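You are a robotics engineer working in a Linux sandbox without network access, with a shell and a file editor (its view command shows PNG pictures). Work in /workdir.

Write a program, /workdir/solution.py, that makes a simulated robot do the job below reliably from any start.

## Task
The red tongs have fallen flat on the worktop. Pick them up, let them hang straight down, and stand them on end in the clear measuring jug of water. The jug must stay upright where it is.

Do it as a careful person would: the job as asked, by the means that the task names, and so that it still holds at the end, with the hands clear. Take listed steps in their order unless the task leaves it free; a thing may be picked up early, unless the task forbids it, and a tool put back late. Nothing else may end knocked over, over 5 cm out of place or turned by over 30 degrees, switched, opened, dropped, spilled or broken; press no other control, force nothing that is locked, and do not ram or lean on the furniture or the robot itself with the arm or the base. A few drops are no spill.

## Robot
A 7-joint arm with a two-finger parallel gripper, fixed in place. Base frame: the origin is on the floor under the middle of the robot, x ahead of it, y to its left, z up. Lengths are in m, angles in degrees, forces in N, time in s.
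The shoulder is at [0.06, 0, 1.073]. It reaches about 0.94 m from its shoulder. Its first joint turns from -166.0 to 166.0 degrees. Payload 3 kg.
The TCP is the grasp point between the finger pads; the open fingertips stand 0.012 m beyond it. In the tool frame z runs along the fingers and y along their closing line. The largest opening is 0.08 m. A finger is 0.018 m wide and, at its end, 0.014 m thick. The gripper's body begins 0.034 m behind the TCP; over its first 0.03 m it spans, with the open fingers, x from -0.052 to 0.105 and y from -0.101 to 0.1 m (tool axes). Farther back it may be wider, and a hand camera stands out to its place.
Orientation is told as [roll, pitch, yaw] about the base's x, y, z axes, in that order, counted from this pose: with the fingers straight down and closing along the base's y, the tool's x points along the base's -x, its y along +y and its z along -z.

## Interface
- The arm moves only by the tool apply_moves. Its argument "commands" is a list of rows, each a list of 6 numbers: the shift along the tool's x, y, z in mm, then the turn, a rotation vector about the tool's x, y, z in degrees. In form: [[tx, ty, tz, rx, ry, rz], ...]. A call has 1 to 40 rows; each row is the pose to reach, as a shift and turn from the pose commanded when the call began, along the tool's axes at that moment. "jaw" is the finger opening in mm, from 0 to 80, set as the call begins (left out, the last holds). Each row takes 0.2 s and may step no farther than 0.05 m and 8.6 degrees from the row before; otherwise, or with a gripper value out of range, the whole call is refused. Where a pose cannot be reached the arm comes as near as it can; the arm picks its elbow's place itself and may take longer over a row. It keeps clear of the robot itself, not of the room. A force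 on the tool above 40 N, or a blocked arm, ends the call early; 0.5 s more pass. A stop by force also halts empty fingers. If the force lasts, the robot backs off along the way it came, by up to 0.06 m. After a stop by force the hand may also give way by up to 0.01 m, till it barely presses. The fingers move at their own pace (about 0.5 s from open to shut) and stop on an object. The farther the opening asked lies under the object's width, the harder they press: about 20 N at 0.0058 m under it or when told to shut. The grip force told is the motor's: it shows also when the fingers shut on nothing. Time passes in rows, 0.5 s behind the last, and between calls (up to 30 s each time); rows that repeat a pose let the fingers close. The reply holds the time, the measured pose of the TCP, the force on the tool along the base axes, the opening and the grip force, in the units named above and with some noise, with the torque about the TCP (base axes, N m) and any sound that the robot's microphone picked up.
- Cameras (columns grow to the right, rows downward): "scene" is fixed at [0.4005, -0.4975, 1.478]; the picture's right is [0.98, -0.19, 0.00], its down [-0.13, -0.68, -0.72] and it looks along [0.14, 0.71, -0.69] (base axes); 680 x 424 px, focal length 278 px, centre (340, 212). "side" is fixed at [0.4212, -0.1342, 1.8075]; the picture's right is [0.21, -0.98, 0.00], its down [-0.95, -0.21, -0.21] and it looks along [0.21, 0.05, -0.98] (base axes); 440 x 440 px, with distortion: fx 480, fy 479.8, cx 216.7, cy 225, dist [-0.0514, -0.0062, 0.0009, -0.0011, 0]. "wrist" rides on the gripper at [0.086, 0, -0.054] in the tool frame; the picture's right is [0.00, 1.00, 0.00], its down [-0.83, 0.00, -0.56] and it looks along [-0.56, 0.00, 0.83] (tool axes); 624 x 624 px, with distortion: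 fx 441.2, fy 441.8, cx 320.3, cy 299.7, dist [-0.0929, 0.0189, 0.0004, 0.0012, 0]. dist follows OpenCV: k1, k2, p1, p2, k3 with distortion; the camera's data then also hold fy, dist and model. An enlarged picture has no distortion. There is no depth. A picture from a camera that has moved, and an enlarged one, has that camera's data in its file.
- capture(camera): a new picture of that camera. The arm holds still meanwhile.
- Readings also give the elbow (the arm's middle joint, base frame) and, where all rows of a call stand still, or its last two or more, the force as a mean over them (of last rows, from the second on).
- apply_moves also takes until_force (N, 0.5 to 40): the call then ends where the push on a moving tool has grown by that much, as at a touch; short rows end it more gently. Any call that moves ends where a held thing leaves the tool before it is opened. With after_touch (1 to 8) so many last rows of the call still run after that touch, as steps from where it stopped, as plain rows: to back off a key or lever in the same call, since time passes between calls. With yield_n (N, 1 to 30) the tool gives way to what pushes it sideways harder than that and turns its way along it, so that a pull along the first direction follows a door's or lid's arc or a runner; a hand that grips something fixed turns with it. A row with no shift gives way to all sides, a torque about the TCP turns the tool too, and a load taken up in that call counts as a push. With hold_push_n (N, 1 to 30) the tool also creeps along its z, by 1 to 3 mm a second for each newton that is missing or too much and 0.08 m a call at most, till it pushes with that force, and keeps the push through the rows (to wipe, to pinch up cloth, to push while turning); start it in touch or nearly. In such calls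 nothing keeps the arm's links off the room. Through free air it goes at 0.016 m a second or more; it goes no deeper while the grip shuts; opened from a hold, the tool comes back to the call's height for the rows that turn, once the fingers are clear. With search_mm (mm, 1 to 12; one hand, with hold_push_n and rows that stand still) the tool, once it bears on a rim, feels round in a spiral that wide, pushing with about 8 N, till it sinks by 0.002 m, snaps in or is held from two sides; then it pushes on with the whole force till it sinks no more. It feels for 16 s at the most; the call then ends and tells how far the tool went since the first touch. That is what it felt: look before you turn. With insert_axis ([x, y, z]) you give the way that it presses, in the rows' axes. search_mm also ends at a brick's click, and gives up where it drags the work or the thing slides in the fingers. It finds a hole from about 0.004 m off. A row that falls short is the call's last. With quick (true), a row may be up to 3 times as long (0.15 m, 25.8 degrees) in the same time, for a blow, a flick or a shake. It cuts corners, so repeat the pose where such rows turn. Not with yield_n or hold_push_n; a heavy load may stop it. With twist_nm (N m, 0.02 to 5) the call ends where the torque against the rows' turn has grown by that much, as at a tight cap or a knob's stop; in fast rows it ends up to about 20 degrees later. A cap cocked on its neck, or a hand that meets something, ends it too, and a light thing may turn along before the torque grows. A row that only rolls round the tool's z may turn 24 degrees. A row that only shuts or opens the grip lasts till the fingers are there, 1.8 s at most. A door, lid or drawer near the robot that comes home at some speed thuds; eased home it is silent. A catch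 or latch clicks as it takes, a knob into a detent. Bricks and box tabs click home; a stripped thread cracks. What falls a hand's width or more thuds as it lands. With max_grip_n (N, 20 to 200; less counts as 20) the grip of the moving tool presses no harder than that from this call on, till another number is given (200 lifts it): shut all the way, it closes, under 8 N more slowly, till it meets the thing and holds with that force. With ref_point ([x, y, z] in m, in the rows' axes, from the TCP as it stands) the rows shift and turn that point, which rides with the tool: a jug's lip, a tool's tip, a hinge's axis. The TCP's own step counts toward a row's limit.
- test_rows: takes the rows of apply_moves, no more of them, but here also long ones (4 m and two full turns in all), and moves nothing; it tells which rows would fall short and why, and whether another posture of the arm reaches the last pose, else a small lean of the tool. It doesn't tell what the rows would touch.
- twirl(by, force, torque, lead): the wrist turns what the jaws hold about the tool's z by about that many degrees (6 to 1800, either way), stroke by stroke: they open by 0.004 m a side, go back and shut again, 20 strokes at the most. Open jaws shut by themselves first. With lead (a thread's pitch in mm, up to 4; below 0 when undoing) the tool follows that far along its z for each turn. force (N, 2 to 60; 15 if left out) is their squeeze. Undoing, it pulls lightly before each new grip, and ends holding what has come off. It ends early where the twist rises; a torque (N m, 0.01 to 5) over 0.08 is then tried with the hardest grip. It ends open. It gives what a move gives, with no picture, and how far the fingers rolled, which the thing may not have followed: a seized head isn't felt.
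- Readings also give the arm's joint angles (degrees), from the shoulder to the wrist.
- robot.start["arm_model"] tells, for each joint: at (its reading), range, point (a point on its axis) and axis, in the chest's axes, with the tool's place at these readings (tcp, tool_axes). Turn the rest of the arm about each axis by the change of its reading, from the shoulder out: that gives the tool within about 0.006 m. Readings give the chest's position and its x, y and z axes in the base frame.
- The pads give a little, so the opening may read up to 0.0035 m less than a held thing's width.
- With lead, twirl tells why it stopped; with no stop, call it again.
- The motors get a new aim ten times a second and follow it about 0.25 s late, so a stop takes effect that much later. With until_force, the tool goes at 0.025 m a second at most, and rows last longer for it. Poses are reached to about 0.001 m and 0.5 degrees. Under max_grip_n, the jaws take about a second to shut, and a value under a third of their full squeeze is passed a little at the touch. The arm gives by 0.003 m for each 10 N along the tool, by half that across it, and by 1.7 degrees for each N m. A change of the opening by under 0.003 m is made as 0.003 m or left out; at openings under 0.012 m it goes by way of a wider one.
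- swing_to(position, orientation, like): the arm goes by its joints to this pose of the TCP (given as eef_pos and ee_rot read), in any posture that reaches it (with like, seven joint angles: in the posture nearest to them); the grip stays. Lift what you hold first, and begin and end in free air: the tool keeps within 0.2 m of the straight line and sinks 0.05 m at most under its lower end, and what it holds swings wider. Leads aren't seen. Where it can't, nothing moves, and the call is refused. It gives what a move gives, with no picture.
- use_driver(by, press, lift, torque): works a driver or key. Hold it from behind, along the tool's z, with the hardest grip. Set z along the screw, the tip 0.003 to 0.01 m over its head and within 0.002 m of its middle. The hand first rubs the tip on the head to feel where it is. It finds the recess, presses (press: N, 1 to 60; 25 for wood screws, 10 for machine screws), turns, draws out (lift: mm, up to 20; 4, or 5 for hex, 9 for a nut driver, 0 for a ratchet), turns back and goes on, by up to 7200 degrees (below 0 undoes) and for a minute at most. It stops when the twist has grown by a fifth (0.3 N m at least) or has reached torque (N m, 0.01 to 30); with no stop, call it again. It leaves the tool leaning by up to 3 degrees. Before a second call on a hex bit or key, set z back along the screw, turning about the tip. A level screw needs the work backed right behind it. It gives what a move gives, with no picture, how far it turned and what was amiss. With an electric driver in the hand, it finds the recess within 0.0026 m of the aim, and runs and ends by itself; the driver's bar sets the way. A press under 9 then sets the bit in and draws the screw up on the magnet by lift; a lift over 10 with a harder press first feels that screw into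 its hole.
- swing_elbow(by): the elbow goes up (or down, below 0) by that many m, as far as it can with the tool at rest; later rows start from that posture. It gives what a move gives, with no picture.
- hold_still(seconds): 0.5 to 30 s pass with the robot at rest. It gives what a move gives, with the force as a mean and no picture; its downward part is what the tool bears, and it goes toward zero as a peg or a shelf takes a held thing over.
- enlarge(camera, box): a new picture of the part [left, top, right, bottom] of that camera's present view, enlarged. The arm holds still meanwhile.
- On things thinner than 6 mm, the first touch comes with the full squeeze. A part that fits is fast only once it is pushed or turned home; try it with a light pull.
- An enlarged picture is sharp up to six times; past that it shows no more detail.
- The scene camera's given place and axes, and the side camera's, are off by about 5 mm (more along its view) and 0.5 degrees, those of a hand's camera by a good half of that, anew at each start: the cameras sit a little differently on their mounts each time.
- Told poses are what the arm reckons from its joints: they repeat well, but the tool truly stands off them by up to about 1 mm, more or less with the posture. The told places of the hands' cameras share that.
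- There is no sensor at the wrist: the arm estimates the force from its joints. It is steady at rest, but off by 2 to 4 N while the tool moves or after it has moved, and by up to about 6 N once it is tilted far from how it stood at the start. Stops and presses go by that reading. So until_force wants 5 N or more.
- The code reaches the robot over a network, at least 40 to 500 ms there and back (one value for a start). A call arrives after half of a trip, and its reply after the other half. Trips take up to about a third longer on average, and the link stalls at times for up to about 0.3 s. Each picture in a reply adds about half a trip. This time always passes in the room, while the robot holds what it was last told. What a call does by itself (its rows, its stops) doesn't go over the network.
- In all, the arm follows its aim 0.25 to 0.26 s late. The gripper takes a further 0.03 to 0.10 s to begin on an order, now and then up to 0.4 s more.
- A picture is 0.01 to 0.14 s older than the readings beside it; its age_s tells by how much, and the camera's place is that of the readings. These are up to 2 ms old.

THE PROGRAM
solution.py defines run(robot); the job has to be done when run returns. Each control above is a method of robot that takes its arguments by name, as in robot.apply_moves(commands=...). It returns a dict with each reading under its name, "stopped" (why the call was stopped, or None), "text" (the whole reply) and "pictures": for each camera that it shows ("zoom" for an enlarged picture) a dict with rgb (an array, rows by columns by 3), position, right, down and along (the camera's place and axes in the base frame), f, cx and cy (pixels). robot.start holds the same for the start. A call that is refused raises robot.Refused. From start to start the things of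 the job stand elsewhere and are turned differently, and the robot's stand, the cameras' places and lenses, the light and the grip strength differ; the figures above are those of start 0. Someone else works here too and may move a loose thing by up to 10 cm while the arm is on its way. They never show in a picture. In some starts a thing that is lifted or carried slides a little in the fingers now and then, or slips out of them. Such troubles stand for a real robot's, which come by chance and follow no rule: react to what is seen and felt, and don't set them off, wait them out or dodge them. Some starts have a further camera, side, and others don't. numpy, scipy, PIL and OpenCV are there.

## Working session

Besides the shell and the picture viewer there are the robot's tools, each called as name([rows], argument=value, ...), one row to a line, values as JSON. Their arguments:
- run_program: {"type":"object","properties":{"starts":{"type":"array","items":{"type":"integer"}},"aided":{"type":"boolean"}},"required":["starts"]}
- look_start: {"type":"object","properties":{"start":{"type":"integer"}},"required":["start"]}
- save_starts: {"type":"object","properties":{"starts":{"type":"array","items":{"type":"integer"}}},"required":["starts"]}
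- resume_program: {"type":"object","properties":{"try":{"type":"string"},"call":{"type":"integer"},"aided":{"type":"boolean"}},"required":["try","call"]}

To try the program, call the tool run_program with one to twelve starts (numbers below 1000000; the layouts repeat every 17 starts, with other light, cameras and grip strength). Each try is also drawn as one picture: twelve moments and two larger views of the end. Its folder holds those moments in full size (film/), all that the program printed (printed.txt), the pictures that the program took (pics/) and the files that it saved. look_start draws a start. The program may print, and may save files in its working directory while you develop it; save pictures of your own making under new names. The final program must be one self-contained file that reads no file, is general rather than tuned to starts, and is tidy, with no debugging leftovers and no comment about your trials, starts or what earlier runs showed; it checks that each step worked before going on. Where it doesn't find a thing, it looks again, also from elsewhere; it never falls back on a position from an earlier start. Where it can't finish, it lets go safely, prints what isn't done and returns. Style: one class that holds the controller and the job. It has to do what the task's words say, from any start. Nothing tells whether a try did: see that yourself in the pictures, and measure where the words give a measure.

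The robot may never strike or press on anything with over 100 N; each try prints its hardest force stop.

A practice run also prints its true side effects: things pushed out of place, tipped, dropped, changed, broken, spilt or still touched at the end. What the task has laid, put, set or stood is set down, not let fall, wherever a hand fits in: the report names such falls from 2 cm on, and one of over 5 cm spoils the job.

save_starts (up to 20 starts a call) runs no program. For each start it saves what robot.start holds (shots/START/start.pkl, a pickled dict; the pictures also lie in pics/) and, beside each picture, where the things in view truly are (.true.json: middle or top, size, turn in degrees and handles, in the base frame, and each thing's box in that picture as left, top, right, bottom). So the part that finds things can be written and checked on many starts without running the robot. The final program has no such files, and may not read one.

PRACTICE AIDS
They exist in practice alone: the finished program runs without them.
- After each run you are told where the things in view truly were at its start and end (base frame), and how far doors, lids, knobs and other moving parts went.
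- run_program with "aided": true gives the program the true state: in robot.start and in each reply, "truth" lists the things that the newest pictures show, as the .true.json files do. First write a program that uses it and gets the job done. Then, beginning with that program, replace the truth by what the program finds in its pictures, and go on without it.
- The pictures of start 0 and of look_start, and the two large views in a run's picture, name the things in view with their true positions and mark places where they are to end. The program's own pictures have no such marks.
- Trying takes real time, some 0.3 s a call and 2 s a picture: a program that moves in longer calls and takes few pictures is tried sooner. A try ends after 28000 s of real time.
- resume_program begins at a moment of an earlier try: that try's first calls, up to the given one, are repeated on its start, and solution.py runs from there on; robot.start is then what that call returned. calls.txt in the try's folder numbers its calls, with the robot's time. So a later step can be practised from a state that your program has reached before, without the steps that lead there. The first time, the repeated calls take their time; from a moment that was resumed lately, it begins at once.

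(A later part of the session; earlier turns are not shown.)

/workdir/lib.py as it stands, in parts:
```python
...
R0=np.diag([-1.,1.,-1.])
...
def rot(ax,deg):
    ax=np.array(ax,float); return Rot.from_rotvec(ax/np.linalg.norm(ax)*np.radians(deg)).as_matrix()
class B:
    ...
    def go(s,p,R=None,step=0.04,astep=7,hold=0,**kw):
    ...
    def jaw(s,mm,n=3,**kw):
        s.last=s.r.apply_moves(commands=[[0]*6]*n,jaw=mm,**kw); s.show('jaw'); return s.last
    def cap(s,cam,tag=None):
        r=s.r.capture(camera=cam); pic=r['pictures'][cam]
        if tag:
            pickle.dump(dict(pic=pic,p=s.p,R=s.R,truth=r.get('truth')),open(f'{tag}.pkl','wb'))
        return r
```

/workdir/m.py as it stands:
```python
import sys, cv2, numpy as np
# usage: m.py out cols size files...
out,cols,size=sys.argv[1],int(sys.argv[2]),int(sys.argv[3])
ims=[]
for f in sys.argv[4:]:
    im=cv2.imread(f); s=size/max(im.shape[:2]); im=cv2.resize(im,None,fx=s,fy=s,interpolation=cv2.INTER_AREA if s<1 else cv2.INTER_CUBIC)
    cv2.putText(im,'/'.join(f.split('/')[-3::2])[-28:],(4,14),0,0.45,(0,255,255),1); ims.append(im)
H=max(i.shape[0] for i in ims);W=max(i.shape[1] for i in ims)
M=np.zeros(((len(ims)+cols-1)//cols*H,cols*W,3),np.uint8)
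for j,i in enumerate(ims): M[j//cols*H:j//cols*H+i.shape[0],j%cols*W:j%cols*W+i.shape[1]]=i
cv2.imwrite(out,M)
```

View /workdir/v/a.png

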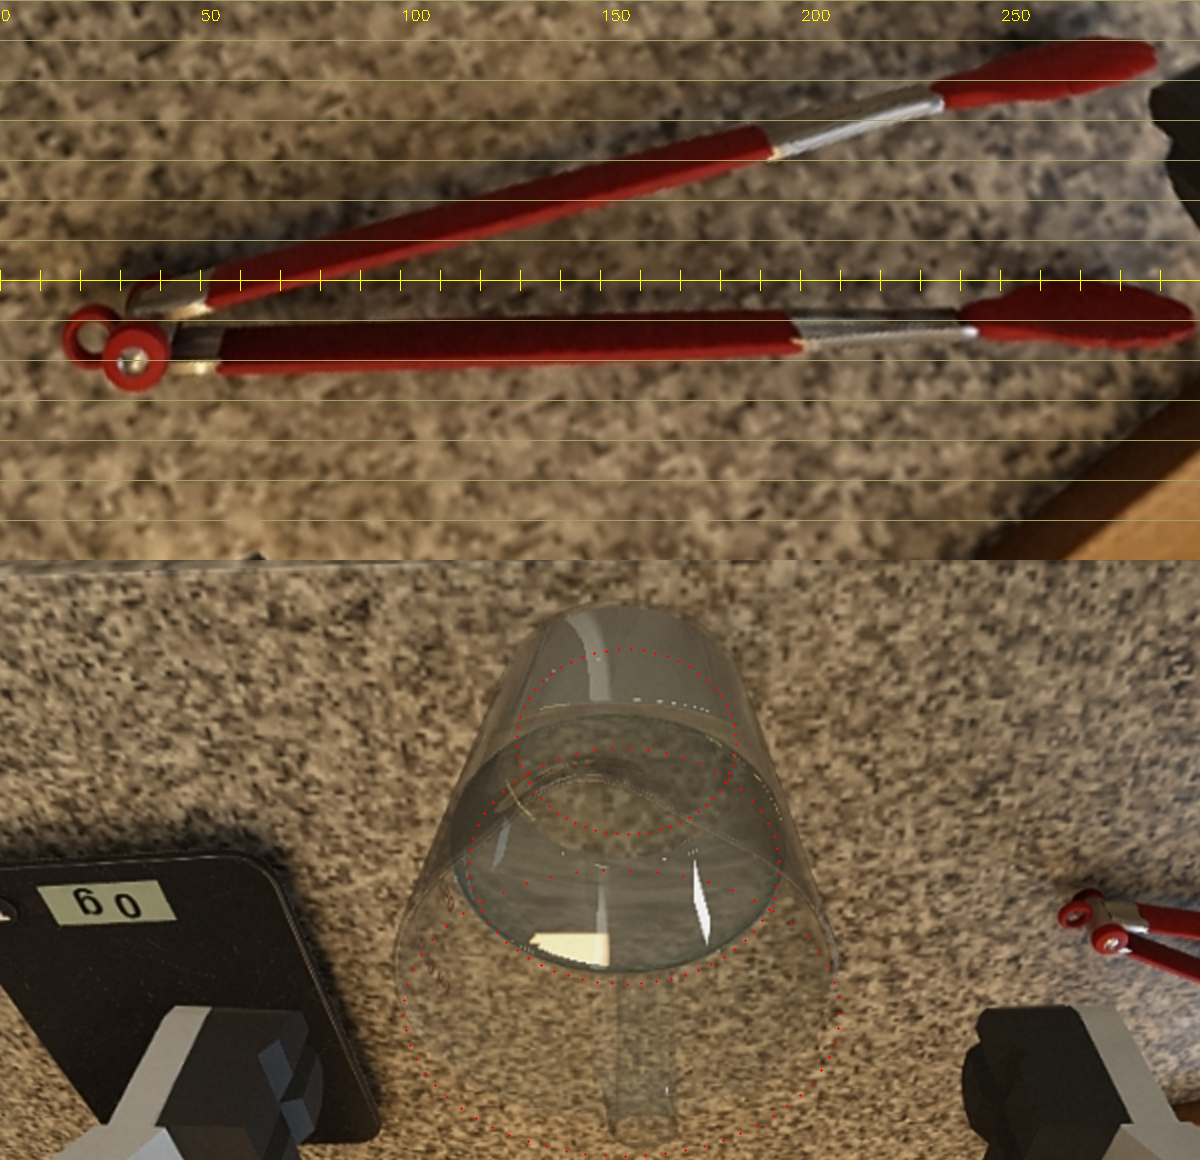

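```bash
cd /workdir; cat >> lib.py <<'E'
def tongs_truth(tr):
    t=[x for x in tr if x['name']=='tongs'][0]; a=np.radians(t['yaw']); d=np.array([np.cos(a),np.sin(a),0]); l=np.array([-d[1],d[0],0])
    return np.array(t['centre'])-0.127*d-0.0145*l,d,t['yaw']
def tt(r):
    return [(x['centre'],x.get('yaw'),x.get('tilt'),x.get('foot_top_z')) for x in r.get('truth') or [] if x['name'] in('tongs','measuring jug')]
E
cat > body.py <<'E'
def run(robot):
    b=B(robot)
    h,d,yaw=tongs_truth(robot.start['truth'])
    R=rot([0,0,1],yaw)@R0
    g=h+0.035*d; g[2]=0.917
    b.go(g+[0,0,0.15],R)
    b.cap('wrist')
    b.go(g,R,jaw=50)
    b.cap('wrist')
    for j in (30,26,23,20,17,14,11):
        b.jaw(j)
        print(tt(b.cap('wrist')))
    b.jaw(0)
    for dz in (0.05,0.15):
        b.go(g+[0,0,dz],R,step=0.02,hold=3)
        print(tt(b.cap('wrist'))); b.cap('scene')
E
cat lib.py body.py > solution.py
```

```text
(no output)
```

run_program(starts=[0], aided=true)

```text
start 0: the program ran to its end; ended at 20 s after 25 calls; force stops 0; side effects: none; picture: runs/003_start0/film.png
truly, at the start (base frame, m): tongs middle [0.751, 0.059, 0.915], turned 71.0 degrees; measuring jug middle [0.632, -0.286, 0.972], turned 5.0 degrees
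truly, at the end (base frame, m): tongs middle [0.751, 0.054, 0.915], turned 71.0 degrees; pepper bowl middle [0.937, 0.042, 0.937], turned -90.0 degrees; stock cube middle [0.929, 0.106, 0.923], turned -90.0 degrees; measuring jug middle [0.632, -0.286, 0.972], turned 5.0 degrees; oil bowl middle [1.017, 0.006, 0.937], turned -90.0 degrees; red pepper half middle [0.946, 0.165, 0.934], turned -87.0 degrees; paprika bowl middle [0.996, 0.107, 0.937], turned -90.0 degrees; chopping board middle [0.998, 0.15, 0.909], turned -78.0 degrees; yellow pepper half middle [1.007, 0.199, 0.933], turned -162.0 degrees; salt bowl middle [1.077, 0.077, 0.937], turned -90.0 degrees; spring onion middle [0.997, 0.23, 0.922], turned -152.0 degrees; spring onion middle [0.985, 0.244, 0.922], turned -159.0 degrees; spring onion middle [0.981, 0.267, 0.923], turned -162.0 degrees; green pepper half middle [1.067, 0.155, 0.936], turned -148.0 degrees; tomato middle [0.972, 0.279, 0.941]; peeled onion middle [1.073, 0.219, 0.946], turned -90.0 degrees
[0.751, 0.059, 0.915], 71.0, 0, [0.9, 0.93]), ([0.632, -0.286, 0.972], 5.0, 0, [0.9, 1.045])]
jaw t 7.0 [0.7348, -0.0331, 0.9169] [-0.4, 0.0, 71.0] F [-0.1, -0.8, 0.2] T [-0.03, -0.08, -0.13] open 0.026 0.9 [3.0, 31.6, -6.6, 97.3, 4.3, 50.9, -76.3] None []
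[([0.751, 0.059, 0.915], 71.0, 0, [0.9, 0.93]), ([0.632, -0.286, 0.972], 5.0, 0, [0.9, 1.045])]
jaw t 8.8 [0.7349, -0.0332, 0.9169] [-0.3, 0.0, 70.9] F [0.5, -1.3, 0.0] T [0.0, -0.08, -0.17] open 0.0249 5.3 [3.0, 31.7, -6.6, 97.2, 4.3, 51.0, -76.3] None []
[([0.752, 0.058, 0.915], 70.0, 0, [0.9, 0.93]), ([0.632, -0.286, 0.972], 5.0, 0, [0.9, 1.045])]
jaw t 10.8 [0.7347, -0.0331, 0.9169] [-0.2, 0.0, 70.9] F [0.0, -0.7, 0.0] T [0.0, -0.03, -0.13] open 0.0222 7.9 [2.9, 31.7, -6.6, 97.2, 4.3, 51.2, -76.3] None []
[([0.756, 0.057, 0.915], 68.0, 0, [0.9, 0.93]), ([0.632, -0.286, 0.972], 5.0, 0, [0.9, 1.045])]
jaw t 11.7 [0.7348, -0.0332, 0.9169] [-0.2, 0.0, 70.9] F [0.4, -1.0, -0.2] T [-0.02, -0.09, -0.16] open 0.0169 9.4 [2.9, 31.7, -6.6, 97.2, 4.3, 51.2, -76.3] stopped in row 2: the held thing left the tool; the commanded pose is now the measured one []
[([0.764, 0.055, 0.915], 65.0, 0, [0.9, 0.93]), ([0.632, -0.286, 0.972], 5.0, 0, [0.9, 1.045])]
jaw t 12.9 [0.7348, -0.0332, 0.9169] [-0.2, 0.0, 70.9] F [0.7, -1.2, -0.1] T [0.01, -0.08, -0.16] open 0.0169 9.1 [2.9, 31.7, -6.6, 97.2, 4.3, 51.2, -76.3] None []
[([0.764, 0.055, 0.915], 65.0, 0, [0.9, 0.93]), ([0.632, -0.286, 0.972], 5.0, 0, [0.9, 1.045])]
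jaw t 14.2 [0.7349, -0.0332, 0.9169] [-0.2, 0.0, 70.7] F [0.5, -1.2, 0.1] T [-0.03, -0.07, -0.28] open 0.0158 12.5 [2.9, 31.7, -6.6, 97.1, 4.4, 51.2, -76.2] None []
[([0.765, 0.054, 0.915], 64.0, 0, [0.9, 0.93]), ([0.632, -0.286, 0.972], 5.0, 0, [0.9, 1.045])]
jaw t 15.5 [0.7347, -0.0332, 0.9169] [-0.2, 0.0, 70.9] F [0.0, -1.2, 0.0] T [0.01, -0.06, -0.13] open 0.0146 19.9 [2.9, 31.7, -6.6, 97.1, 4.4, 51.3, -76.3] None []
go t 16.9 [0.7348, -0.0327, 0.9667] [0.2, 0.2, 70.8] F [-0.2, -1.0, -0.2] T [-0.15, -0.03, -0.04] open 0.0 14.1 [2.9, 28.1, -6.7, 94.9, 3.6, 57.4, -75.7] stopped in row 6: the held thing left the tool; the commanded pose is now the measured one []
[([0.751, 0.054, 0.915], 71.0, 0, [0.9, 0.93]), ([0.632, -0.286, 0.972], 5.0, 0, [0.9, 1.045])]
go t 19.5 [0.7345, -0.0324, 1.0672] [0.2, 0.1, 70.8] F [-0.5, -0.3, 0.2] T [-0.01, -0.18, -0.4] open 0.0 14.0 [2.7, 23.1, -6.5, 87.5, 2.6, 69.8, -75.0] None []
[([0.751, 0.054, 0.915], 71.0, 0, [0.9, 0.93]), ([0.632, -0.286, 0.972], 5.0, 0, [0.9, 1.045])]
```

```bash
cd /workdir; head -12 runs/003_start0/printed.txt | cut -c1-220; python3 m.py v/a.png 4 450 $(ls runs/003_start0/pics/*wrist.png | tail -11)
```

```text
go t 2.8 [0.7349, -0.0327, 1.0669] [0.2, 0.1, 71.2] F [0.1, -0.1, 0.1] T [0.06, -0.01, -0.15] open 0.08 0.1 [3.9, 23.3, -8.1, 87.3, 3.3, 69.8, -75.9] None []
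go t 4.2 [0.7352, -0.0331, 0.9171] [0.1, 0.1, 71.0] F [-0.4, -1.2, 0.2] T [0.01, -0.22, -0.11] open 0.05 0.0 [2.9, 31.9, -6.6, 96.7, 4.3, 51.7, -76.4] None []
jaw t 5.7 [0.7349, -0.0331, 0.9169] [-0.4, 0.0, 71.0] F [0.1, -0.8, -0.1] T [-0.04, -0.1, -0.13] open 0.03 0.0 [3.0, 31.6, -6.6, 97.3, 4.3, 50.9, -76.3] None []
[([0.751, 0.059, 0.915], 71.0, 0, [0.9, 0.93]), ([0.632, -0.286, 0.972], 5.0, 0, [0.9, 1.045])]
jaw t 7.0 [0.7348, -0.0331, 0.9169] [-0.4, 0.0, 71.0] F [-0.1, -0.8, 0.2] T [-0.03, -0.08, -0.13] open 0.026 0.9 [3.0, 31.6, -6.6, 97.3, 4.3, 50.9, -76.3] None []
[([0.751, 0.059, 0.915], 71.0, 0, [0.9, 0.93]), ([0.632, -0.286, 0.972], 5.0, 0, [0.9, 1.045])]
jaw t 8.8 [0.7349, -0.0332, 0.9169] [-0.3, 0.0, 70.9] F [0.5, -1.3, 0.0] T [0.0, -0.08, -0.17] open 0.0249 5.3 [3.0, 31.7, -6.6, 97.2, 4.3, 51.0, -76.3] None []
[([0.752, 0.058, 0.915], 70.0, 0, [0.9, 0.93]), ([0.632, -0.286, 0.972], 5.0, 0, [0.9, 1.045])]
jaw t 10.8 [0.7347, -0.0331, 0.9169] [-0.2, 0.0, 70.9] F [0.0, -0.7, 0.0] T [0.0, -0.03, -0.13] open 0.0222 7.9 [2.9, 31.7, -6.6, 97.2, 4.3, 51.2, -76.3] None []
[([0.756, 0.057, 0.915], 68.0, 0, [0.9, 0.93]), ([0.632, -0.286, 0.972], 5.0, 0, [0.9, 1.045])]
jaw t 11.7 [0.7348, -0.0332, 0.9169] [-0.2, 0.0, 70.9] F [0.4, -1.0, -0.2] T [-0.02, -0.09, -0.16] open 0.0169 9.4 [2.9, 31.7, -6.6, 97.2, 4.3, 51.2, -76.3] stopped in row 2: the held thing left the tool; the commanded p
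[([0.764, 0.055, 0.915], 65.0, 0, [0.9, 0.93]), ([0.632, -0.286, 0.972], 5.0, 0, [0.9, 1.045])]
```

View /workdir/v/a.png

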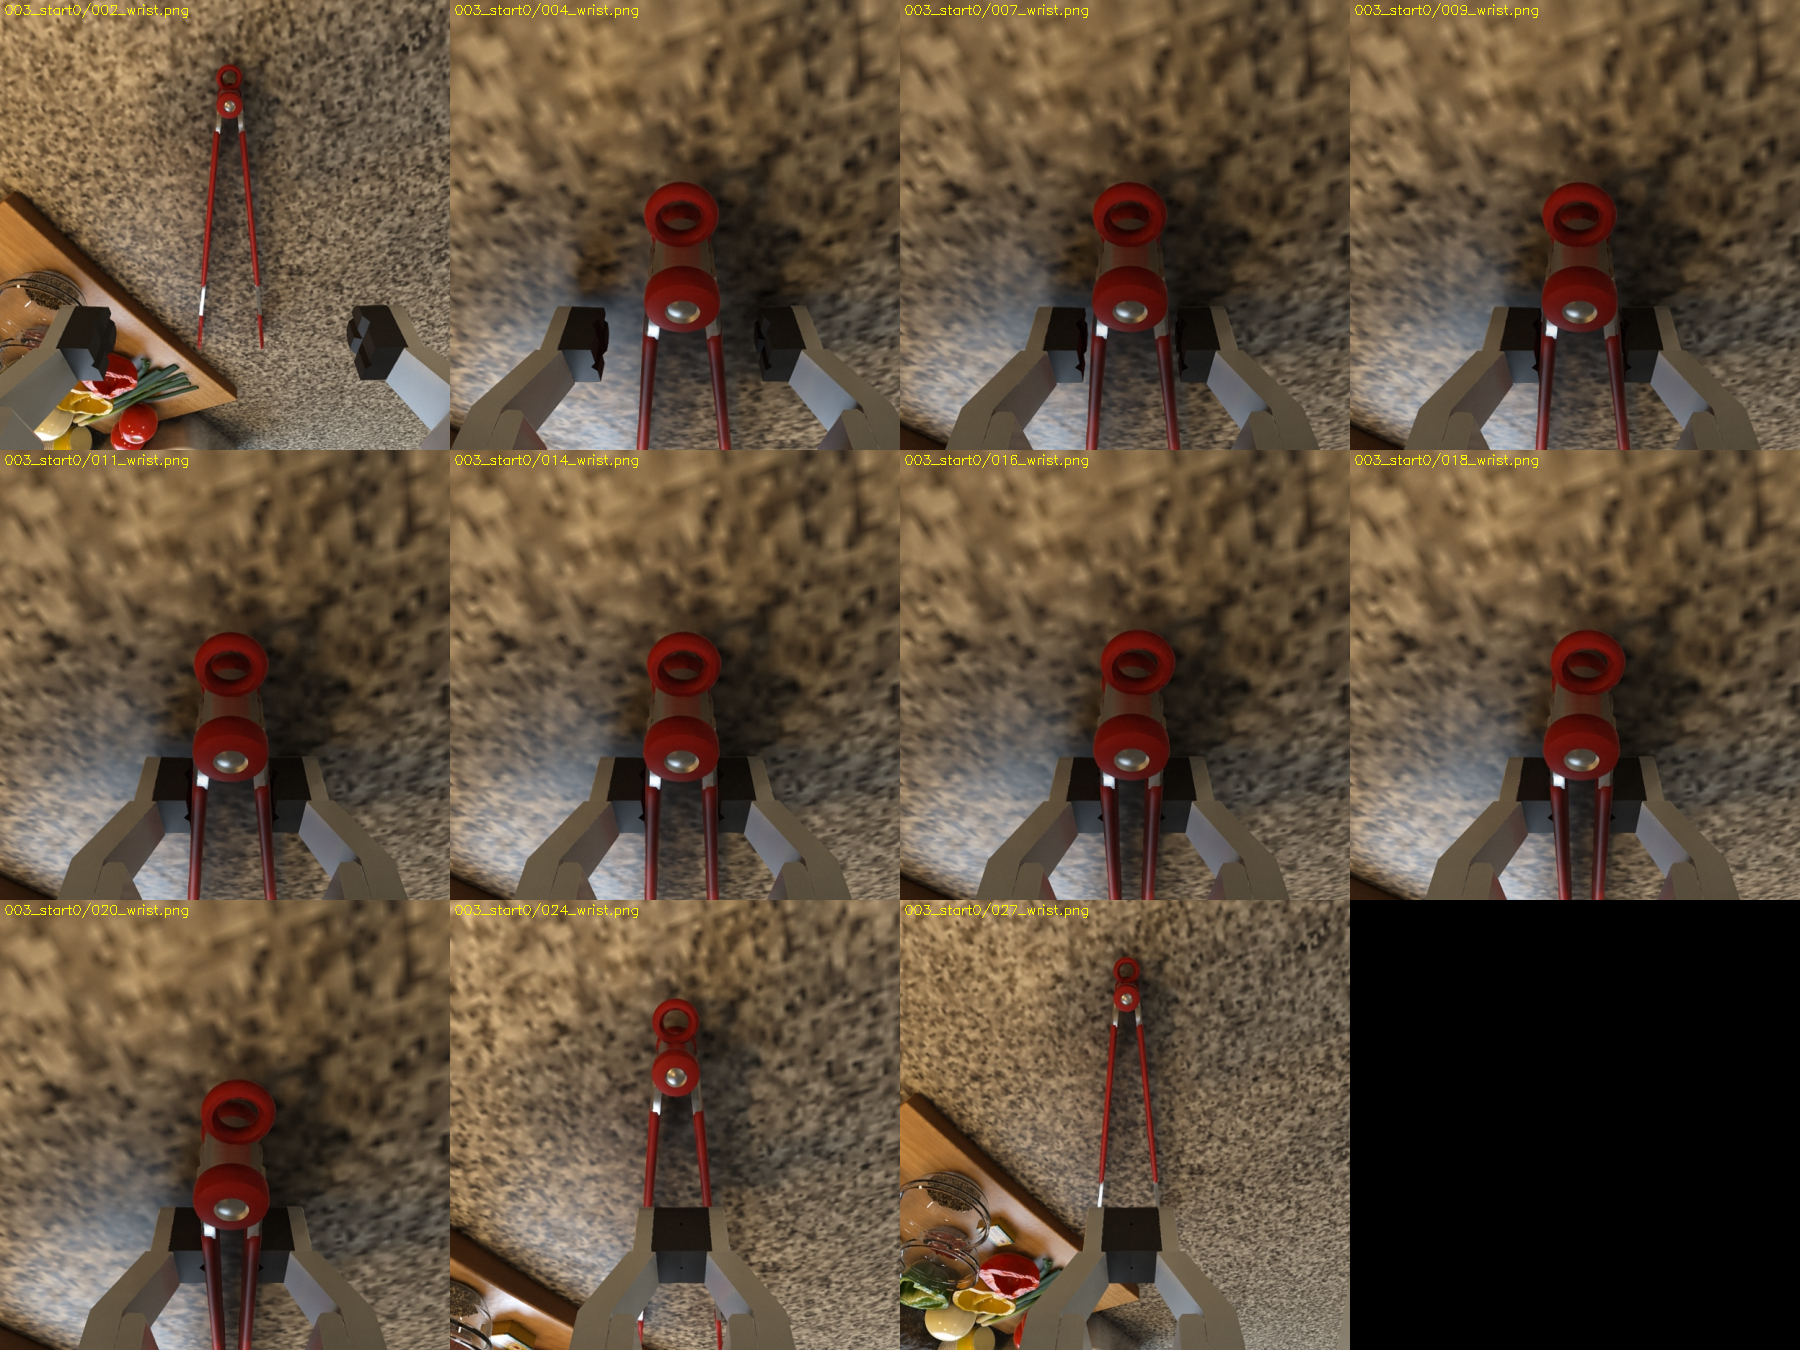

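```bash
cd /workdir; cat > body.py <<'E'
def run(robot):
    b=B(robot)
    h,d,yaw=tongs_truth(robot.start['truth'])
    R=rot([0,0,1],yaw)@R0
    g=h+0.035*d; g[2]=0.9145
    b.go(g+[0,0,0.15],R)
    b.go(g,R,jaw=50)
    b.jaw(0)
    for dz in (0.005,0.01,0.02,0.03,0.05,0.08,0.12,0.2,0.28):
        b.go(g+[0,0,dz],R,step=0.01)
        print(tt(b.cap('wrist'))[:1])
    b.cap('scene')
E
cat lib.py body.py > solution.py
```

```text
(no output)
```

run_program(starts=[0], aided=true)

```text
start 0: the program ran to its end; ended at 18 s after 22 calls; force stops 0; side effects: tongs is still touched; tongs/arm is still touched; picture: runs/004_start0/film.png
truly, at the start (base frame, m): tongs middle [0.751, 0.059, 0.915], turned 71.0 degrees; measuring jug middle [0.632, -0.286, 0.972], turned 5.0 degrees
truly, at the end (base frame, m): tongs middle [0.766, 0.053, 1.193], turned 64.0 degrees; pepper bowl middle [0.937, 0.042, 0.937], turned -90.0 degrees; measuring jug middle [0.632, -0.286, 0.972], turned 5.0 degrees; stock cube middle [0.929, 0.106, 0.923], turned -90.0 degrees; oil bowl middle [1.017, 0.006, 0.937], turned -90.0 degrees; red pepper half middle [0.946, 0.165, 0.934], turned -87.0 degrees; paprika bowl middle [0.996, 0.107, 0.937], turned -90.0 degrees; chopping board middle [0.998, 0.15, 0.909], turned -78.0 degrees; salt bowl middle [1.077, 0.077, 0.937], turned -90.0 degrees; yellow pepper half middle [1.007, 0.199, 0.933], turned -162.0 degrees
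go t 2.8 [0.7343, -0.0324, 1.0639] [0.4, 0.1, 71.1] F [0.1, 0.3, 0.3] T [0.01, -0.04, -0.13] open 0.08 0.1 [3.8, 23.4, -8.0, 87.5, 3.4, 69.7, -75.9] None []
go t 4.1 [0.7365, -0.0337, 0.9156] [-0.2, 0.1, 70.7] F [0.3, -1.3, 0.3] T [0.11, -0.01, -0.09] open 0.05 0.0 [2.9, 32.2, -6.6, 96.6, 4.3, 51.4, -76.1] None []
jaw t 5.5 [0.7362, -0.0331, 0.9149] [-0.6, 0.0, 70.7] F [0.2, -1.8, -0.9] T [0.22, -0.13, -0.11] open 0.0148 19.7 [2.9, 31.9, -6.6, 97.2, 4.3, 50.5, -76.1] None []
go t 6.4 [0.7344, -0.033, 0.9184] [0.4, 0.1, 71.3] F [0.5, -0.3, -2.1] T [-0.09, -0.08, -0.14] open 0.0146 19.7 [2.7, 31.8, -6.4, 96.5, 4.3, 52.4, -76.6] None []
[([0.765, 0.053, 0.918], 64.0, 1, [0.902, 0.934])]
go t 7.2 [0.7347, -0.0324, 0.9257] [-0.1, 0.0, 70.7] F [0.8, -0.7, -2.3] T [0.02, 0.08, -0.26] open 0.0146 19.7 [2.9, 31.0, -6.5, 96.9, 4.3, 52.3, -76.1] None []
[([0.766, 0.053, 0.926], 64.0, 0, [0.91, 0.941])]
go t 8.1 [0.7354, -0.0329, 0.9342] [0.0, -0.4, 71.2] F [0.4, -2.2, -2.4] T [0.09, -0.09, -0.31] open 0.0146 19.5 [2.5, 30.4, -6.3, 96.4, 4.5, 53.4, -76.7] None []
[([0.766, 0.053, 0.934], 64.0, 0, [0.919, 0.95])]
go t 9.2 [0.7347, -0.0326, 0.9443] [0.0, 0.2, 70.9] F [1.2, -0.8, -3.0] T [-0.16, -0.01, -0.04] open 0.0146 20.0 [2.9, 29.6, -6.6, 96.1, 3.7, 54.5, -75.9] None []
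[([0.766, 0.054, 0.943], 64.0, 1, [0.927, 0.96])]
go t 10.5 [0.7346, -0.0327, 0.9648] [-0.1, 0.2, 70.9] F [0.2, -0.6, -1.2] T [-0.28, -0.14, -0.27] open 0.0146 20.1 [2.9, 28.1, -6.6, 95.3, 3.5, 56.8, -75.7] None []
[([0.766, 0.053, 0.964], 64.0, 1, [0.947, 0.981])]
go t 11.7 [0.7344, -0.0326, 0.9941] [0.0, -0.1, 71.4] F [0.5, -0.4, -2.0] T [-0.2, -0.17, -0.22] open 0.0146 19.7 [2.6, 26.1, -6.4, 93.8, 3.4, 60.2, -76.2] None []
[([0.765, 0.054, 0.994], 64.0, 1, [0.977, 1.01])]
go t 13.4 [0.735, -0.0333, 1.035] [-0.1, 0.1, 70.9] F [-0.7, -1.1, 0.0] T [-0.08, -0.14, -0.23] open 0.0146 19.7 [2.6, 24.2, -6.5, 90.7, 2.8, 65.2, -75.3] None []
[([0.766, 0.053, 1.034], 64.0, 1, [1.017, 1.051])]
go t 15.8 [0.7345, -0.033, 1.1144] [0.4, -0.2, 70.9] F [1.2, -0.9, -0.6] T [0.07, 0.06, -0.13] open 0.0146 20.1 [2.1, 22.3, -6.2, 81.7, 2.7, 76.4, -75.2] None []
[([0.765, 0.053, 1.114], 64.0, 1, [1.097, 1.131])]
go t 18.3 [0.7346, -0.0325, 1.1941] [-0.1, 0.0, 70.9] F [-0.7, -1.3, -2.5] T [0.1, 0.0, -0.11] open 0.0146 19.8 [1.6, 23.3, -6.0, 68.6, 2.4, 88.1, -74.9] None []
[([0.766, 0.053, 1.193], 64.0, 1, [1.175, 1.21])]
```

```bash
cd /workdir; cat > body.py <<'E'
def run(robot):
    b=B(robot); b.show=lambda tag='':None
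    def st(tag):
        l=b.last; print(tag,l['clock'],l['eef_pos'],l['opening'],l['grip_force'],l['contact_force'],l['stopped'],tt(b.cap('wrist'))[:1])
    h,d,yaw=tongs_truth(robot.start['truth'])
    R=rot([0,0,1],yaw)@R0
    g=h+0.035*d; g[2]=0.9145
    b.go(g+[0,0,0.15],R)
    b.go(g+[0,0,0.01],R,jaw=50)
    b.go(g,R)
    b.jaw(0); st('shut')
    b.go(g+[0,0,0.05],R,step=0.02,hold=3); st('lift')
    b.go(g+[0,0,0.08],R,step=0.02,hold=3); st('lift')
    for j in (12,16,19,22):
        b.jaw(j,n=6); st(f'jaw{j}')
E
cat lib.py body.py > solution.py
```

```text
(no output)
```

run_program(starts=[0,3,17,13], aided=true)

```text
start 0: the program ran to its end; ended at 17 s after 17 calls; force stops 0; side effects: none; picture: runs/005_start0/film.png
truly, at the start (base frame, m): tongs middle [0.751, 0.059, 0.915], turned 71.0 degrees; measuring jug middle [0.632, -0.286, 0.972], turned 5.0 degrees
truly, at the end (base frame, m): tongs middle [0.755, 0.056, 0.915], turned 70.0 degrees; pepper bowl middle [0.937, 0.042, 0.937], turned -90.0 degrees; stock cube middle [0.929, 0.106, 0.923], turned -90.0 degrees; measuring jug middle [0.632, -0.286, 0.972], turned 5.0 degrees; oil bowl middle [1.017, 0.006, 0.937], turned -90.0 degrees; red pepper half middle [0.946, 0.165, 0.934], turned -87.0 degrees; paprika bowl middle [0.996, 0.107, 0.937], turned -90.0 degrees; chopping board middle [0.998, 0.15, 0.909], turned -78.0 degrees; yellow pepper half middle [1.007, 0.199, 0.933], turned -162.0 degrees; salt bowl middle [1.077, 0.077, 0.937], turned -90.0 degrees; spring onion middle [0.997, 0.23, 0.922], turned -152.0 degrees; spring onion middle [0.985, 0.244, 0.922], turned -159.0 degrees; spring onion middle [0.981, 0.267, 0.923], turned -162.0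 degrees; green pepper half middle [1.067, 0.155, 0.936], turned -148.0 degrees; tomato middle [0.972, 0.279, 0.941]; peeled onion middle [1.073, 0.219, 0.946], turned -90.0 degrees
shut 6.3 [0.735, -0.0324, 0.9137] 0.0146 20.1 [-0.4, -1.0, -0.9] None [([0.766, 0.053, 0.915], 64.0, 0, [0.9, 0.93])]
lift 8.1 [0.7348, -0.0329, 0.9647] 0.0146 19.7 [0.2, -1.8, -1.1] None [([0.766, 0.053, 0.965], 64.0, 1, [0.948, 0.982])]
lift 9.8 [0.7344, -0.0329, 0.9941] 0.0146 20.2 [1.2, -0.8, -2.6] None [([0.766, 0.052, 0.995], 63.0, 1, [0.979, 1.011])]
jaw12 11.7 [0.7345, -0.0322, 0.9942] 0.016 12.7 [0.3, -1.2, -1.8] None [([0.764, 0.054, 0.988], 64.0, 5, [0.963, 1.014])]
jaw16 13.6 [0.7347, -0.0321, 0.995] 0.0161 0.2 [0.1, -1.3, -0.2] None [([0.755, 0.056, 0.915], 70.0, 0, [0.9, 0.93])]
jaw19 15.4 [0.7347, -0.032, 0.9949] 0.0192 0.1 [0.3, -1.3, -0.1] None [([0.755, 0.056, 0.915], 70.0, 0, [0.9, 0.93])]
jaw22 17.3 [0.7347, -0.032, 0.9949] 0.022 0.1 [0.3, -1.3, -0.1] None [([0.755, 0.056, 0.915], 70.0, 0, [0.9, 0.93])]

start 3: the program ran to its end; ended at 20 s after 17 calls; force stops 0; side effects: tongs is still touched; tongs/arm is still touched; picture: runs/005_start3/film.png
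truly, at the start (base frame, m): tongs middle [0.757, 0.138, 0.915], turned 91.0 degrees
truly, at the end (base frame, m): tongs middle [0.76, 0.136, 0.954], turned 89.0 degrees; pepper bowl middle [0.937, 0.142, 0.937], turned -90.0 degrees; measuring jug middle [0.698, -0.152, 0.972], turned -125.0 degrees; stock cube middle [0.929, 0.206, 0.923], turned -90.0 degrees; oil bowl middle [1.017, 0.106, 0.937], turned -90.0 degrees; paprika bowl middle [0.996, 0.207, 0.937], turned -90.0 degrees; red pepper half middle [0.946, 0.265, 0.934], turned -87.0 degrees; chopping board middle [0.998, 0.25, 0.909], turned -78.0 degrees; salt bowl middle [1.077, 0.177, 0.937], turned -90.0 degrees; yellow pepper half middle [1.007, 0.299, 0.933], turned -162.0 degrees; spring onion middle [0.997, 0.33, 0.922], turned -152.0 degrees; green pepper half middle [1.067, 0.255, 0.936], turned -148.0 degrees; spring onion middle [0.985, 0.344, 0.922], turned -159.0 degrees; spring onion middle [0.981, 0.367, 0.923], turned -162.0 degrees; tomato middle [0.972, 0.379, 0.941]; peeled onion middle [1.073, 0.319, 0.946], turned -90.0 degrees
shut 7.1 [0.773, 0.0463, 0.9139] 0.0146 40.5 [0.1, 0.4, 0.5] None [([0.773, 0.138, 0.915], 83.0, 0, [0.9, 0.93])]
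lift 9.2 [0.7728, 0.0461, 0.9645] 0.0146 40.7 [-1.6, 1.3, -1.6] None [([0.773, 0.137, 0.965], 84.0, 0, [0.949, 0.981])]
lift 11.1 [0.7735, 0.0467, 0.9952] 0.0146 41.4 [-1.9, 0.2, -0.1] None [([0.774, 0.138, 0.996], 84.0, 0, [0.981, 1.011])]
jaw12 13.1 [0.7736, 0.0466, 0.9948] 0.0153 16.2 [-2.2, 0.1, 0.4] None [([0.772, 0.138, 0.995], 84.0, 0, [0.979, 1.011])]
jaw16 15.2 [0.7733, 0.0461, 0.9946] 0.0185 9.3 [-2.4, -0.5, 0.6] None [([0.769, 0.136, 0.957], 85.0, 18, [0.9, 1.014])]
jaw19 17.2 [0.7734, 0.046, 0.9944] 0.0185 9.6 [-2.5, -0.9, 0.9] None [([0.769, 0.136, 0.957], 85.0, 18, [0.9, 1.014])]
jaw22 19.3 [0.7734, 0.046, 0.9943] 0.0239 6.1 [-2.8, -1.0, 1.4] None [([0.76, 0.136, 0.954], 89.0, 17, [0.9, 1.009])]

start 17: the program ran to its end; ended at 26 s after 17 calls; force stops 0; side effects: tongs is still touched; tongs/arm is still touched; picture: runs/005_start17/film.png
truly, at the start (base frame, m): tongs middle [0.751, 0.059, 0.915], turned 71.0 degrees; measuring jug middle [0.632, -0.286, 0.972], turned 5.0 degrees
truly, at the end (base frame, m): tongs middle [0.736, -0.02, 0.985], turned 65.0 degrees; pepper bowl middle [0.937, 0.042, 0.937], turned -90.0 degrees; stock cube middle [0.929, 0.105, 0.923], turned -90.0 degrees; measuring jug middle [0.632, -0.286, 0.972], turned 5.0 degrees; oil bowl middle [1.017, 0.005, 0.937], turned -90.0 degrees; red pepper half middle [0.946, 0.165, 0.934], turned -87.0 degrees; paprika bowl middle [0.996, 0.107, 0.937], turned -90.0 degrees; chopping board middle [0.998, 0.15, 0.909], turned -78.0 degrees; yellow pepper half middle [1.007, 0.199, 0.933], turned -162.0 degrees; salt bowl middle [1.077, 0.077, 0.937], turned -90.0 degrees; spring onion middle [0.997, 0.23, 0.922], turned -152.0 degrees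; spring onion middle [0.985, 0.244, 0.922], turned -159.0 degrees; spring onion middle [0.981, 0.267, 0.923], turned -162.0 degrees; green pepper half middle [1.067, 0.155, 0.936], turned -148.0 degrees; peeled onion middle [1.073, 0.219, 0.946], turned -90.0 degrees
shut 7.6 [0.7343, -0.0329, 0.9153] 0.012 32.5 [0.4, 0.3, 1.7] None [([0.741, -0.019, 0.915], 65.0, 0, [0.9, 0.93])]
lift 10.5 [0.7345, -0.0328, 0.9643] 0.012 31.7 [1.9, 1.7, -3.4] None [([0.741, -0.019, 0.964], 64.0, 0, [0.948, 0.979])]
lift 13.2 [0.7345, -0.0327, 0.9941] 0.0118 31.8 [2.1, -0.7, -1.9] None [([0.741, -0.019, 0.994], 64.0, 0, [0.979, 1.01])]
jaw12 16.6 [0.7346, -0.0328, 0.9937] 0.0122 5.0 [1.8, 0.5, -3.8] None [([0.74, -0.022, 0.985], 63.0, 21, [0.921, 1.049])]
jaw16 19.3 [0.7346, -0.0328, 0.9936] 0.0158 4.8 [1.5, 0.9, -3.1] None [([0.738, -0.022, 0.985], 64.0, 22, [0.921, 1.049])]
jaw19 22.1 [0.7348, -0.0329, 0.9934] 0.0199 4.2 [1.8, 0.5, -1.9] None [([0.736, -0.021, 0.984], 65.0, 22, [0.92, 1.048])]
jaw22 24.9 [0.7349, -0.0326, 0.9938] 0.0211 3.2 [1.4, -0.3, -4.2] None [([0.736, -0.02, 0.985], 65.0, 21, [0.921, 1.048])]

start 13: the program ran to its end; ended at 26 s after 17 calls; force stops 0; side effects: none; picture: runs/005_start13/film.png
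truly, at the start (base frame, m): tongs middle [0.635, 0.29, 0.913], turned -46.0 degrees; measuring jug middle [0.652, -0.216, 0.972], turned 103.0 degrees
truly, at the end (base frame, m): tongs middle [0.614, 0.296, 0.912], turned -44.0 degrees; stock cube middle [0.929, 0.206, 0.923], turned -90.0 degrees; red pepper half middle [0.946, 0.265, 0.934], turned -87.0 degrees; spring onion middle [0.981, 0.367, 0.923], turned -162.0 degrees; tomato middle [0.972, 0.379, 0.941]; spring onion middle [0.985, 0.344, 0.922], turned -159.0 degrees; pepper bowl middle [0.937, 0.142, 0.937], turned -90.0 degrees; spring onion middle [0.997, 0.33, 0.922], turned -152.0 degrees
truly, parts that move: right middle cupboard door turns from 0 (shut) to 108 (open) degrees: 0 at the start, 0 to 0 on the way, 0 at the end
shut 7.7 [0.5601, 0.346, 0.914] 0.0145 21.9 [-0.5, -0.4, 0.2] None [([0.622, 0.279, 0.913], -53.0, 2, [0.893, 0.932])]
lift 10.5 [0.5607, 0.3461, 0.9641] 0.0145 22.0 [0.5, 1.0, -0.6] None [([0.621, 0.28, 0.94], -54.0, 11, [0.9, 0.981])]
lift 13.1 [0.5605, 0.3463, 0.9947] 0.0145 22.2 [0.6, 0.7, -1.5] None [([0.619, 0.283, 0.958], -54.0, 19, [0.9, 1.016])]
jaw12 15.9 [0.5606, 0.3463, 0.9946] 0.016 12.9 [0.4, 1.0, -1.1] None [([0.621, 0.285, 0.958], -53.0, 19, [0.9, 1.015])]
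jaw16 19.2 [0.5606, 0.3462, 0.9945] 0.016 0.1 [0.4, 0.6, -0.6] None [([0.614, 0.296, 0.912], -44.0, 2, [0.892, 0.932])]
jaw19 21.9 [0.5606, 0.3462, 0.9945] 0.019 0.1 [0.4, 0.6, -0.5] None [([0.614, 0.296, 0.912], -44.0, 2, [0.892, 0.932])]
jaw22 24.7 [0.5606, 0.3462, 0.9945] 0.022 0.1 [0.5, 0.6, -0.6] None [([0.614, 0.296, 0.912], -44.0, 2, [0.892, 0.932])]
```

```bash
cd /workdir; cat > body.py <<'E'
def run(robot):
    b=B(robot); b.show=lambda tag='':None
    def st(tag):
        l=b.last; r=b.cap('wrist'); print(tag,l['clock'],l['eef_pos'],l['opening'],l['grip_force'],l['contact_force'],l['stopped'],tt(r)[:1]); return r
    def zoom(cam,P,w):
        pic=robot.start['pictures'][cam]; d=P-pic['position']; z=d@pic['along']
        u=pic['cx']+pic['f']*(d@pic['right'])/z; v=pic['cy']+pic['f']*(d@pic['down'])/z
        robot.enlarge(camera=cam,box=[int(u-w),int(v-w),int(u+w),int(v+w)])
    h,d,yaw=tongs_truth(robot.start['truth'])
    R=rot([0,0,1],yaw)@R0
    g=h+0.035*d; g[2]=0.9145
    b.go(g+[0,0,0.15],R)
    robot.enlarge(camera='wrist',box=[40,400,200,560])
    h,d,yaw=tongs_truth(st('above')['truth'])
    g=h+0.035*d; g[2]=0.9145
    b.go(g+[0,0,0.01],R,jaw=50)
    b.go(g,R)
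    zoom('scene',g,25)
    b.jaw(20); st('shut')
    robot.enlarge(camera='wrist',box=[220,380,420,580])
    for k in range(1,13):
        a=np.radians(7.5*k)
        p=g+0.225*(d*(1-np.cos(a))+np.array([0,0,np.sin(a)]))-d*0.225*(1-np.cos(a))*0.7
        b.go(p,R,step=0.01); st(k)
        if k in(1,4,8,12): zoom('scene',p-[0,0,0.05],60)
E
cat lib.py body.py > solution.py; sed -i 's/zoom(.scene.,g,25)/zoom("scene",g,25)/' solution.py
```

```text
(no output)
```

run_program(starts=[4,11], aided=true)

```text
start 4: the program crashed; ended at 6 s after 3 calls; force stops 0; side effects: none; picture: runs/006_start4/film.png
truly, at the start (base frame, m): tongs middle [0.686, 0.157, 0.915], turned -146.0 degrees
truly, at the end (base frame, m): tongs middle [0.686, 0.157, 0.915], turned -146.0 degrees; measuring jug top [0.771, -0.166, 0.904], turned -112.0 degrees; stock cube middle [0.929, 0.156, 0.923], turned -90.0 degrees; red pepper half middle [0.946, 0.215, 0.934], turned -87.0 degrees; pepper bowl middle [0.937, 0.092, 0.937], turned -90.0 degrees; spring onion middle [0.981, 0.317, 0.923], turned -162.0 degrees; tomato middle [0.972, 0.329, 0.941]; spring onion middle [0.985, 0.294, 0.922], turned -159.0 degrees; paprika bowl middle [0.996, 0.157, 0.937], turned -90.0 degrees; spring onion middle [0.997, 0.28, 0.922], turned -152.0 degrees; yellow pepper half middle [1.007, 0.249, 0.933], turned -162.0 degrees; chopping board middle [0.998, 0.2, 0.909], turned -78.0 degrees; tomato middle [1.008, 0.365, 0.939]; oil bowl middle [1.017, 0.056, 0.937], turned -90.0 degrees; green pepper half middle [1.067, 0.205, 0.936], turned -148.0 degrees; peeled onion middle [1.073, 0.269, 0.946], turned -90.0 degrees
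Traceback (most recent call last):
  File "solution.py", line 53, in run
    h,d,yaw=tongs_truth(st('above')['truth'])
                        ~~^^^^^^^^^
  File "solution.py", line 43, in st
    l=b.last; r=b.cap('wrist'); print(tag,l['clock'],l['eef_pos'],l['opening'],l['grip_force'],l['contact_force'],l['stopped'],tt(r)[:1]); return r
                                                                                                                               ~~^^^
  File "solution.py", line 39, in tt
    return [(x['centre'],x.get('yaw'),x.get('tilt'),x.get('foot_top_z')) for x in r.get('truth') or [] if x['name'] in('tongs','measuring jug')]
             ~^^^^^^^^^^
KeyError: 'centre'

start 11: the program ran to its end; ended at 27 s after 37 calls; force stops 0; side effects: none; picture: runs/006_start11/film.png
truly, at the start (base frame, m): tongs middle [0.665, 0.122, 0.915], turned 135.0 degrees; measuring jug middle [0.62, -0.183, 0.972], turned 42.0 degrees
truly, at the end (base frame, m): tongs middle [0.75, 0.195, 0.915], turned 121.0 degrees; pepper bowl middle [0.887, 0.142, 0.937], turned -90.0 degrees; stock cube middle [0.879, 0.205, 0.923], turned -90.0 degrees; red pepper half middle [0.896, 0.265, 0.934], turned -87.0 degrees; paprika bowl middle [0.946, 0.207, 0.937], turned -90.0 degrees; oil bowl middle [0.967, 0.105, 0.937], turned -90.0 degrees; measuring jug middle [0.62, -0.183, 0.972], turned 42.0 degrees; chopping board middle [0.948, 0.25, 0.909], turned -78.0 degrees; yellow pepper half middle [0.957, 0.299, 0.933], turned -162.0 degrees; spring onion middle [0.947, 0.33, 0.922], turned -152.0 degrees; spring onion middle [0.935, 0.344, 0.922], turned -159.0 degrees; salt bowl middle [1.027, 0.177, 0.937], turned -90.0 degrees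; spring onion middle [0.931, 0.367, 0.923], turned -162.0 degrees; tomato middle [0.922, 0.379, 0.941]; green pepper half middle [1.017, 0.255, 0.936], turned -148.0 degrees; peeled onion middle [1.023, 0.319, 0.946], turned -90.0 degrees
above 4.6 [0.7406, 0.0674, 1.0642] 0.0801 0.0 [1.2, -0.4, 0.8] None [([0.665, 0.122, 0.915], 135.0, 0, [0.9, 0.93])]
shut 9.0 [0.7397, 0.0667, 0.9142] 0.0221 8.6 [0.7, 0.5, 0.2] None [([0.668, 0.125, 0.915], 132.0, 0, [0.9, 0.93])]
1 10.7 [0.7405, 0.0677, 0.9437] 0.0219 7.5 [0.8, 0.4, -2.8] None [([0.669, 0.127, 0.933], 132.0, 8, [0.9, 0.967])]
2 12.4 [0.7386, 0.0688, 0.9728] 0.0218 7.4 [0.1, 0.2, -1.1] None [([0.669, 0.127, 0.951], 132.0, 16, [0.9, 1.001])]
3 13.9 [0.7364, 0.0711, 1.001] 0.0218 7.9 [0.9, -1.2, -1.8] None [([0.668, 0.128, 0.967], 132.0, 23, [0.9, 1.035])]
4 15.4 [0.7341, 0.0729, 1.0262] 0.0218 7.0 [0.9, 0.0, -3.0] None [([0.669, 0.127, 0.983], 131.0, 31, [0.9, 1.065])]
5 17.1 [0.7306, 0.0774, 1.0514] 0.0218 7.5 [0.9, 0.0, -1.4] None [([0.666, 0.131, 1.006], 132.0, 32, [0.922, 1.091])]
6 18.5 [0.7262, 0.0809, 1.0734] 0.0218 7.0 [0.0, -0.1, -2.6] None [([0.661, 0.134, 1.029], 132.0, 32, [0.946, 1.113])]
7 20.0 [0.722, 0.0861, 1.0932] 0.0218 7.1 [1.2, -0.6, -2.7] None [([0.657, 0.14, 1.048], 131.0, 32, [0.964, 1.133])]
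8 21.6 [0.7162, 0.0906, 1.11] 0.0194 0.1 [-0.9, -0.5, -0.8] stopped in row 2: the held thing left the tool; the commanded pose is now the measured one [([0.75, 0.195, 0.915], 121.0, 180, [0.9, 0.93])]
9 23.1 [0.7107, 0.0967, 1.1226] 0.0194 0.0 [0.8, -1.5, -0.2] None [([0.75, 0.195, 0.915], 121.0, 180, [0.9, 0.93])]
10 24.3 [0.7052, 0.103, 1.1314] 0.0194 0.0 [0.8, -1.0, -2.3] None [([0.75, 0.195, 0.915], 121.0, 180, [0.9, 0.93])]
11 25.6 [0.6984, 0.108, 1.1372] 0.0194 0.1 [1.3, -0.2, 0.2] None [([0.75, 0.195, 0.915], 121.0, 180, [0.9, 0.93])]
12 26.7 [0.6927, 0.1148, 1.1404] 0.0194 0.1 [1.0, 0.1, -0.6] None [([0.75, 0.195, 0.915], 121.0, 180, [0.9, 0.93])]
```

```bash
cd /workdir; sed -i "s/x\['centre'\],x.get('yaw')/x.get('centre'),x.get('yaw')/" lib.py; python3 m.py v/a.png 4 400 $(ls runs/006_start11/pics/*zoom.png)
```

```text
(no output)
```

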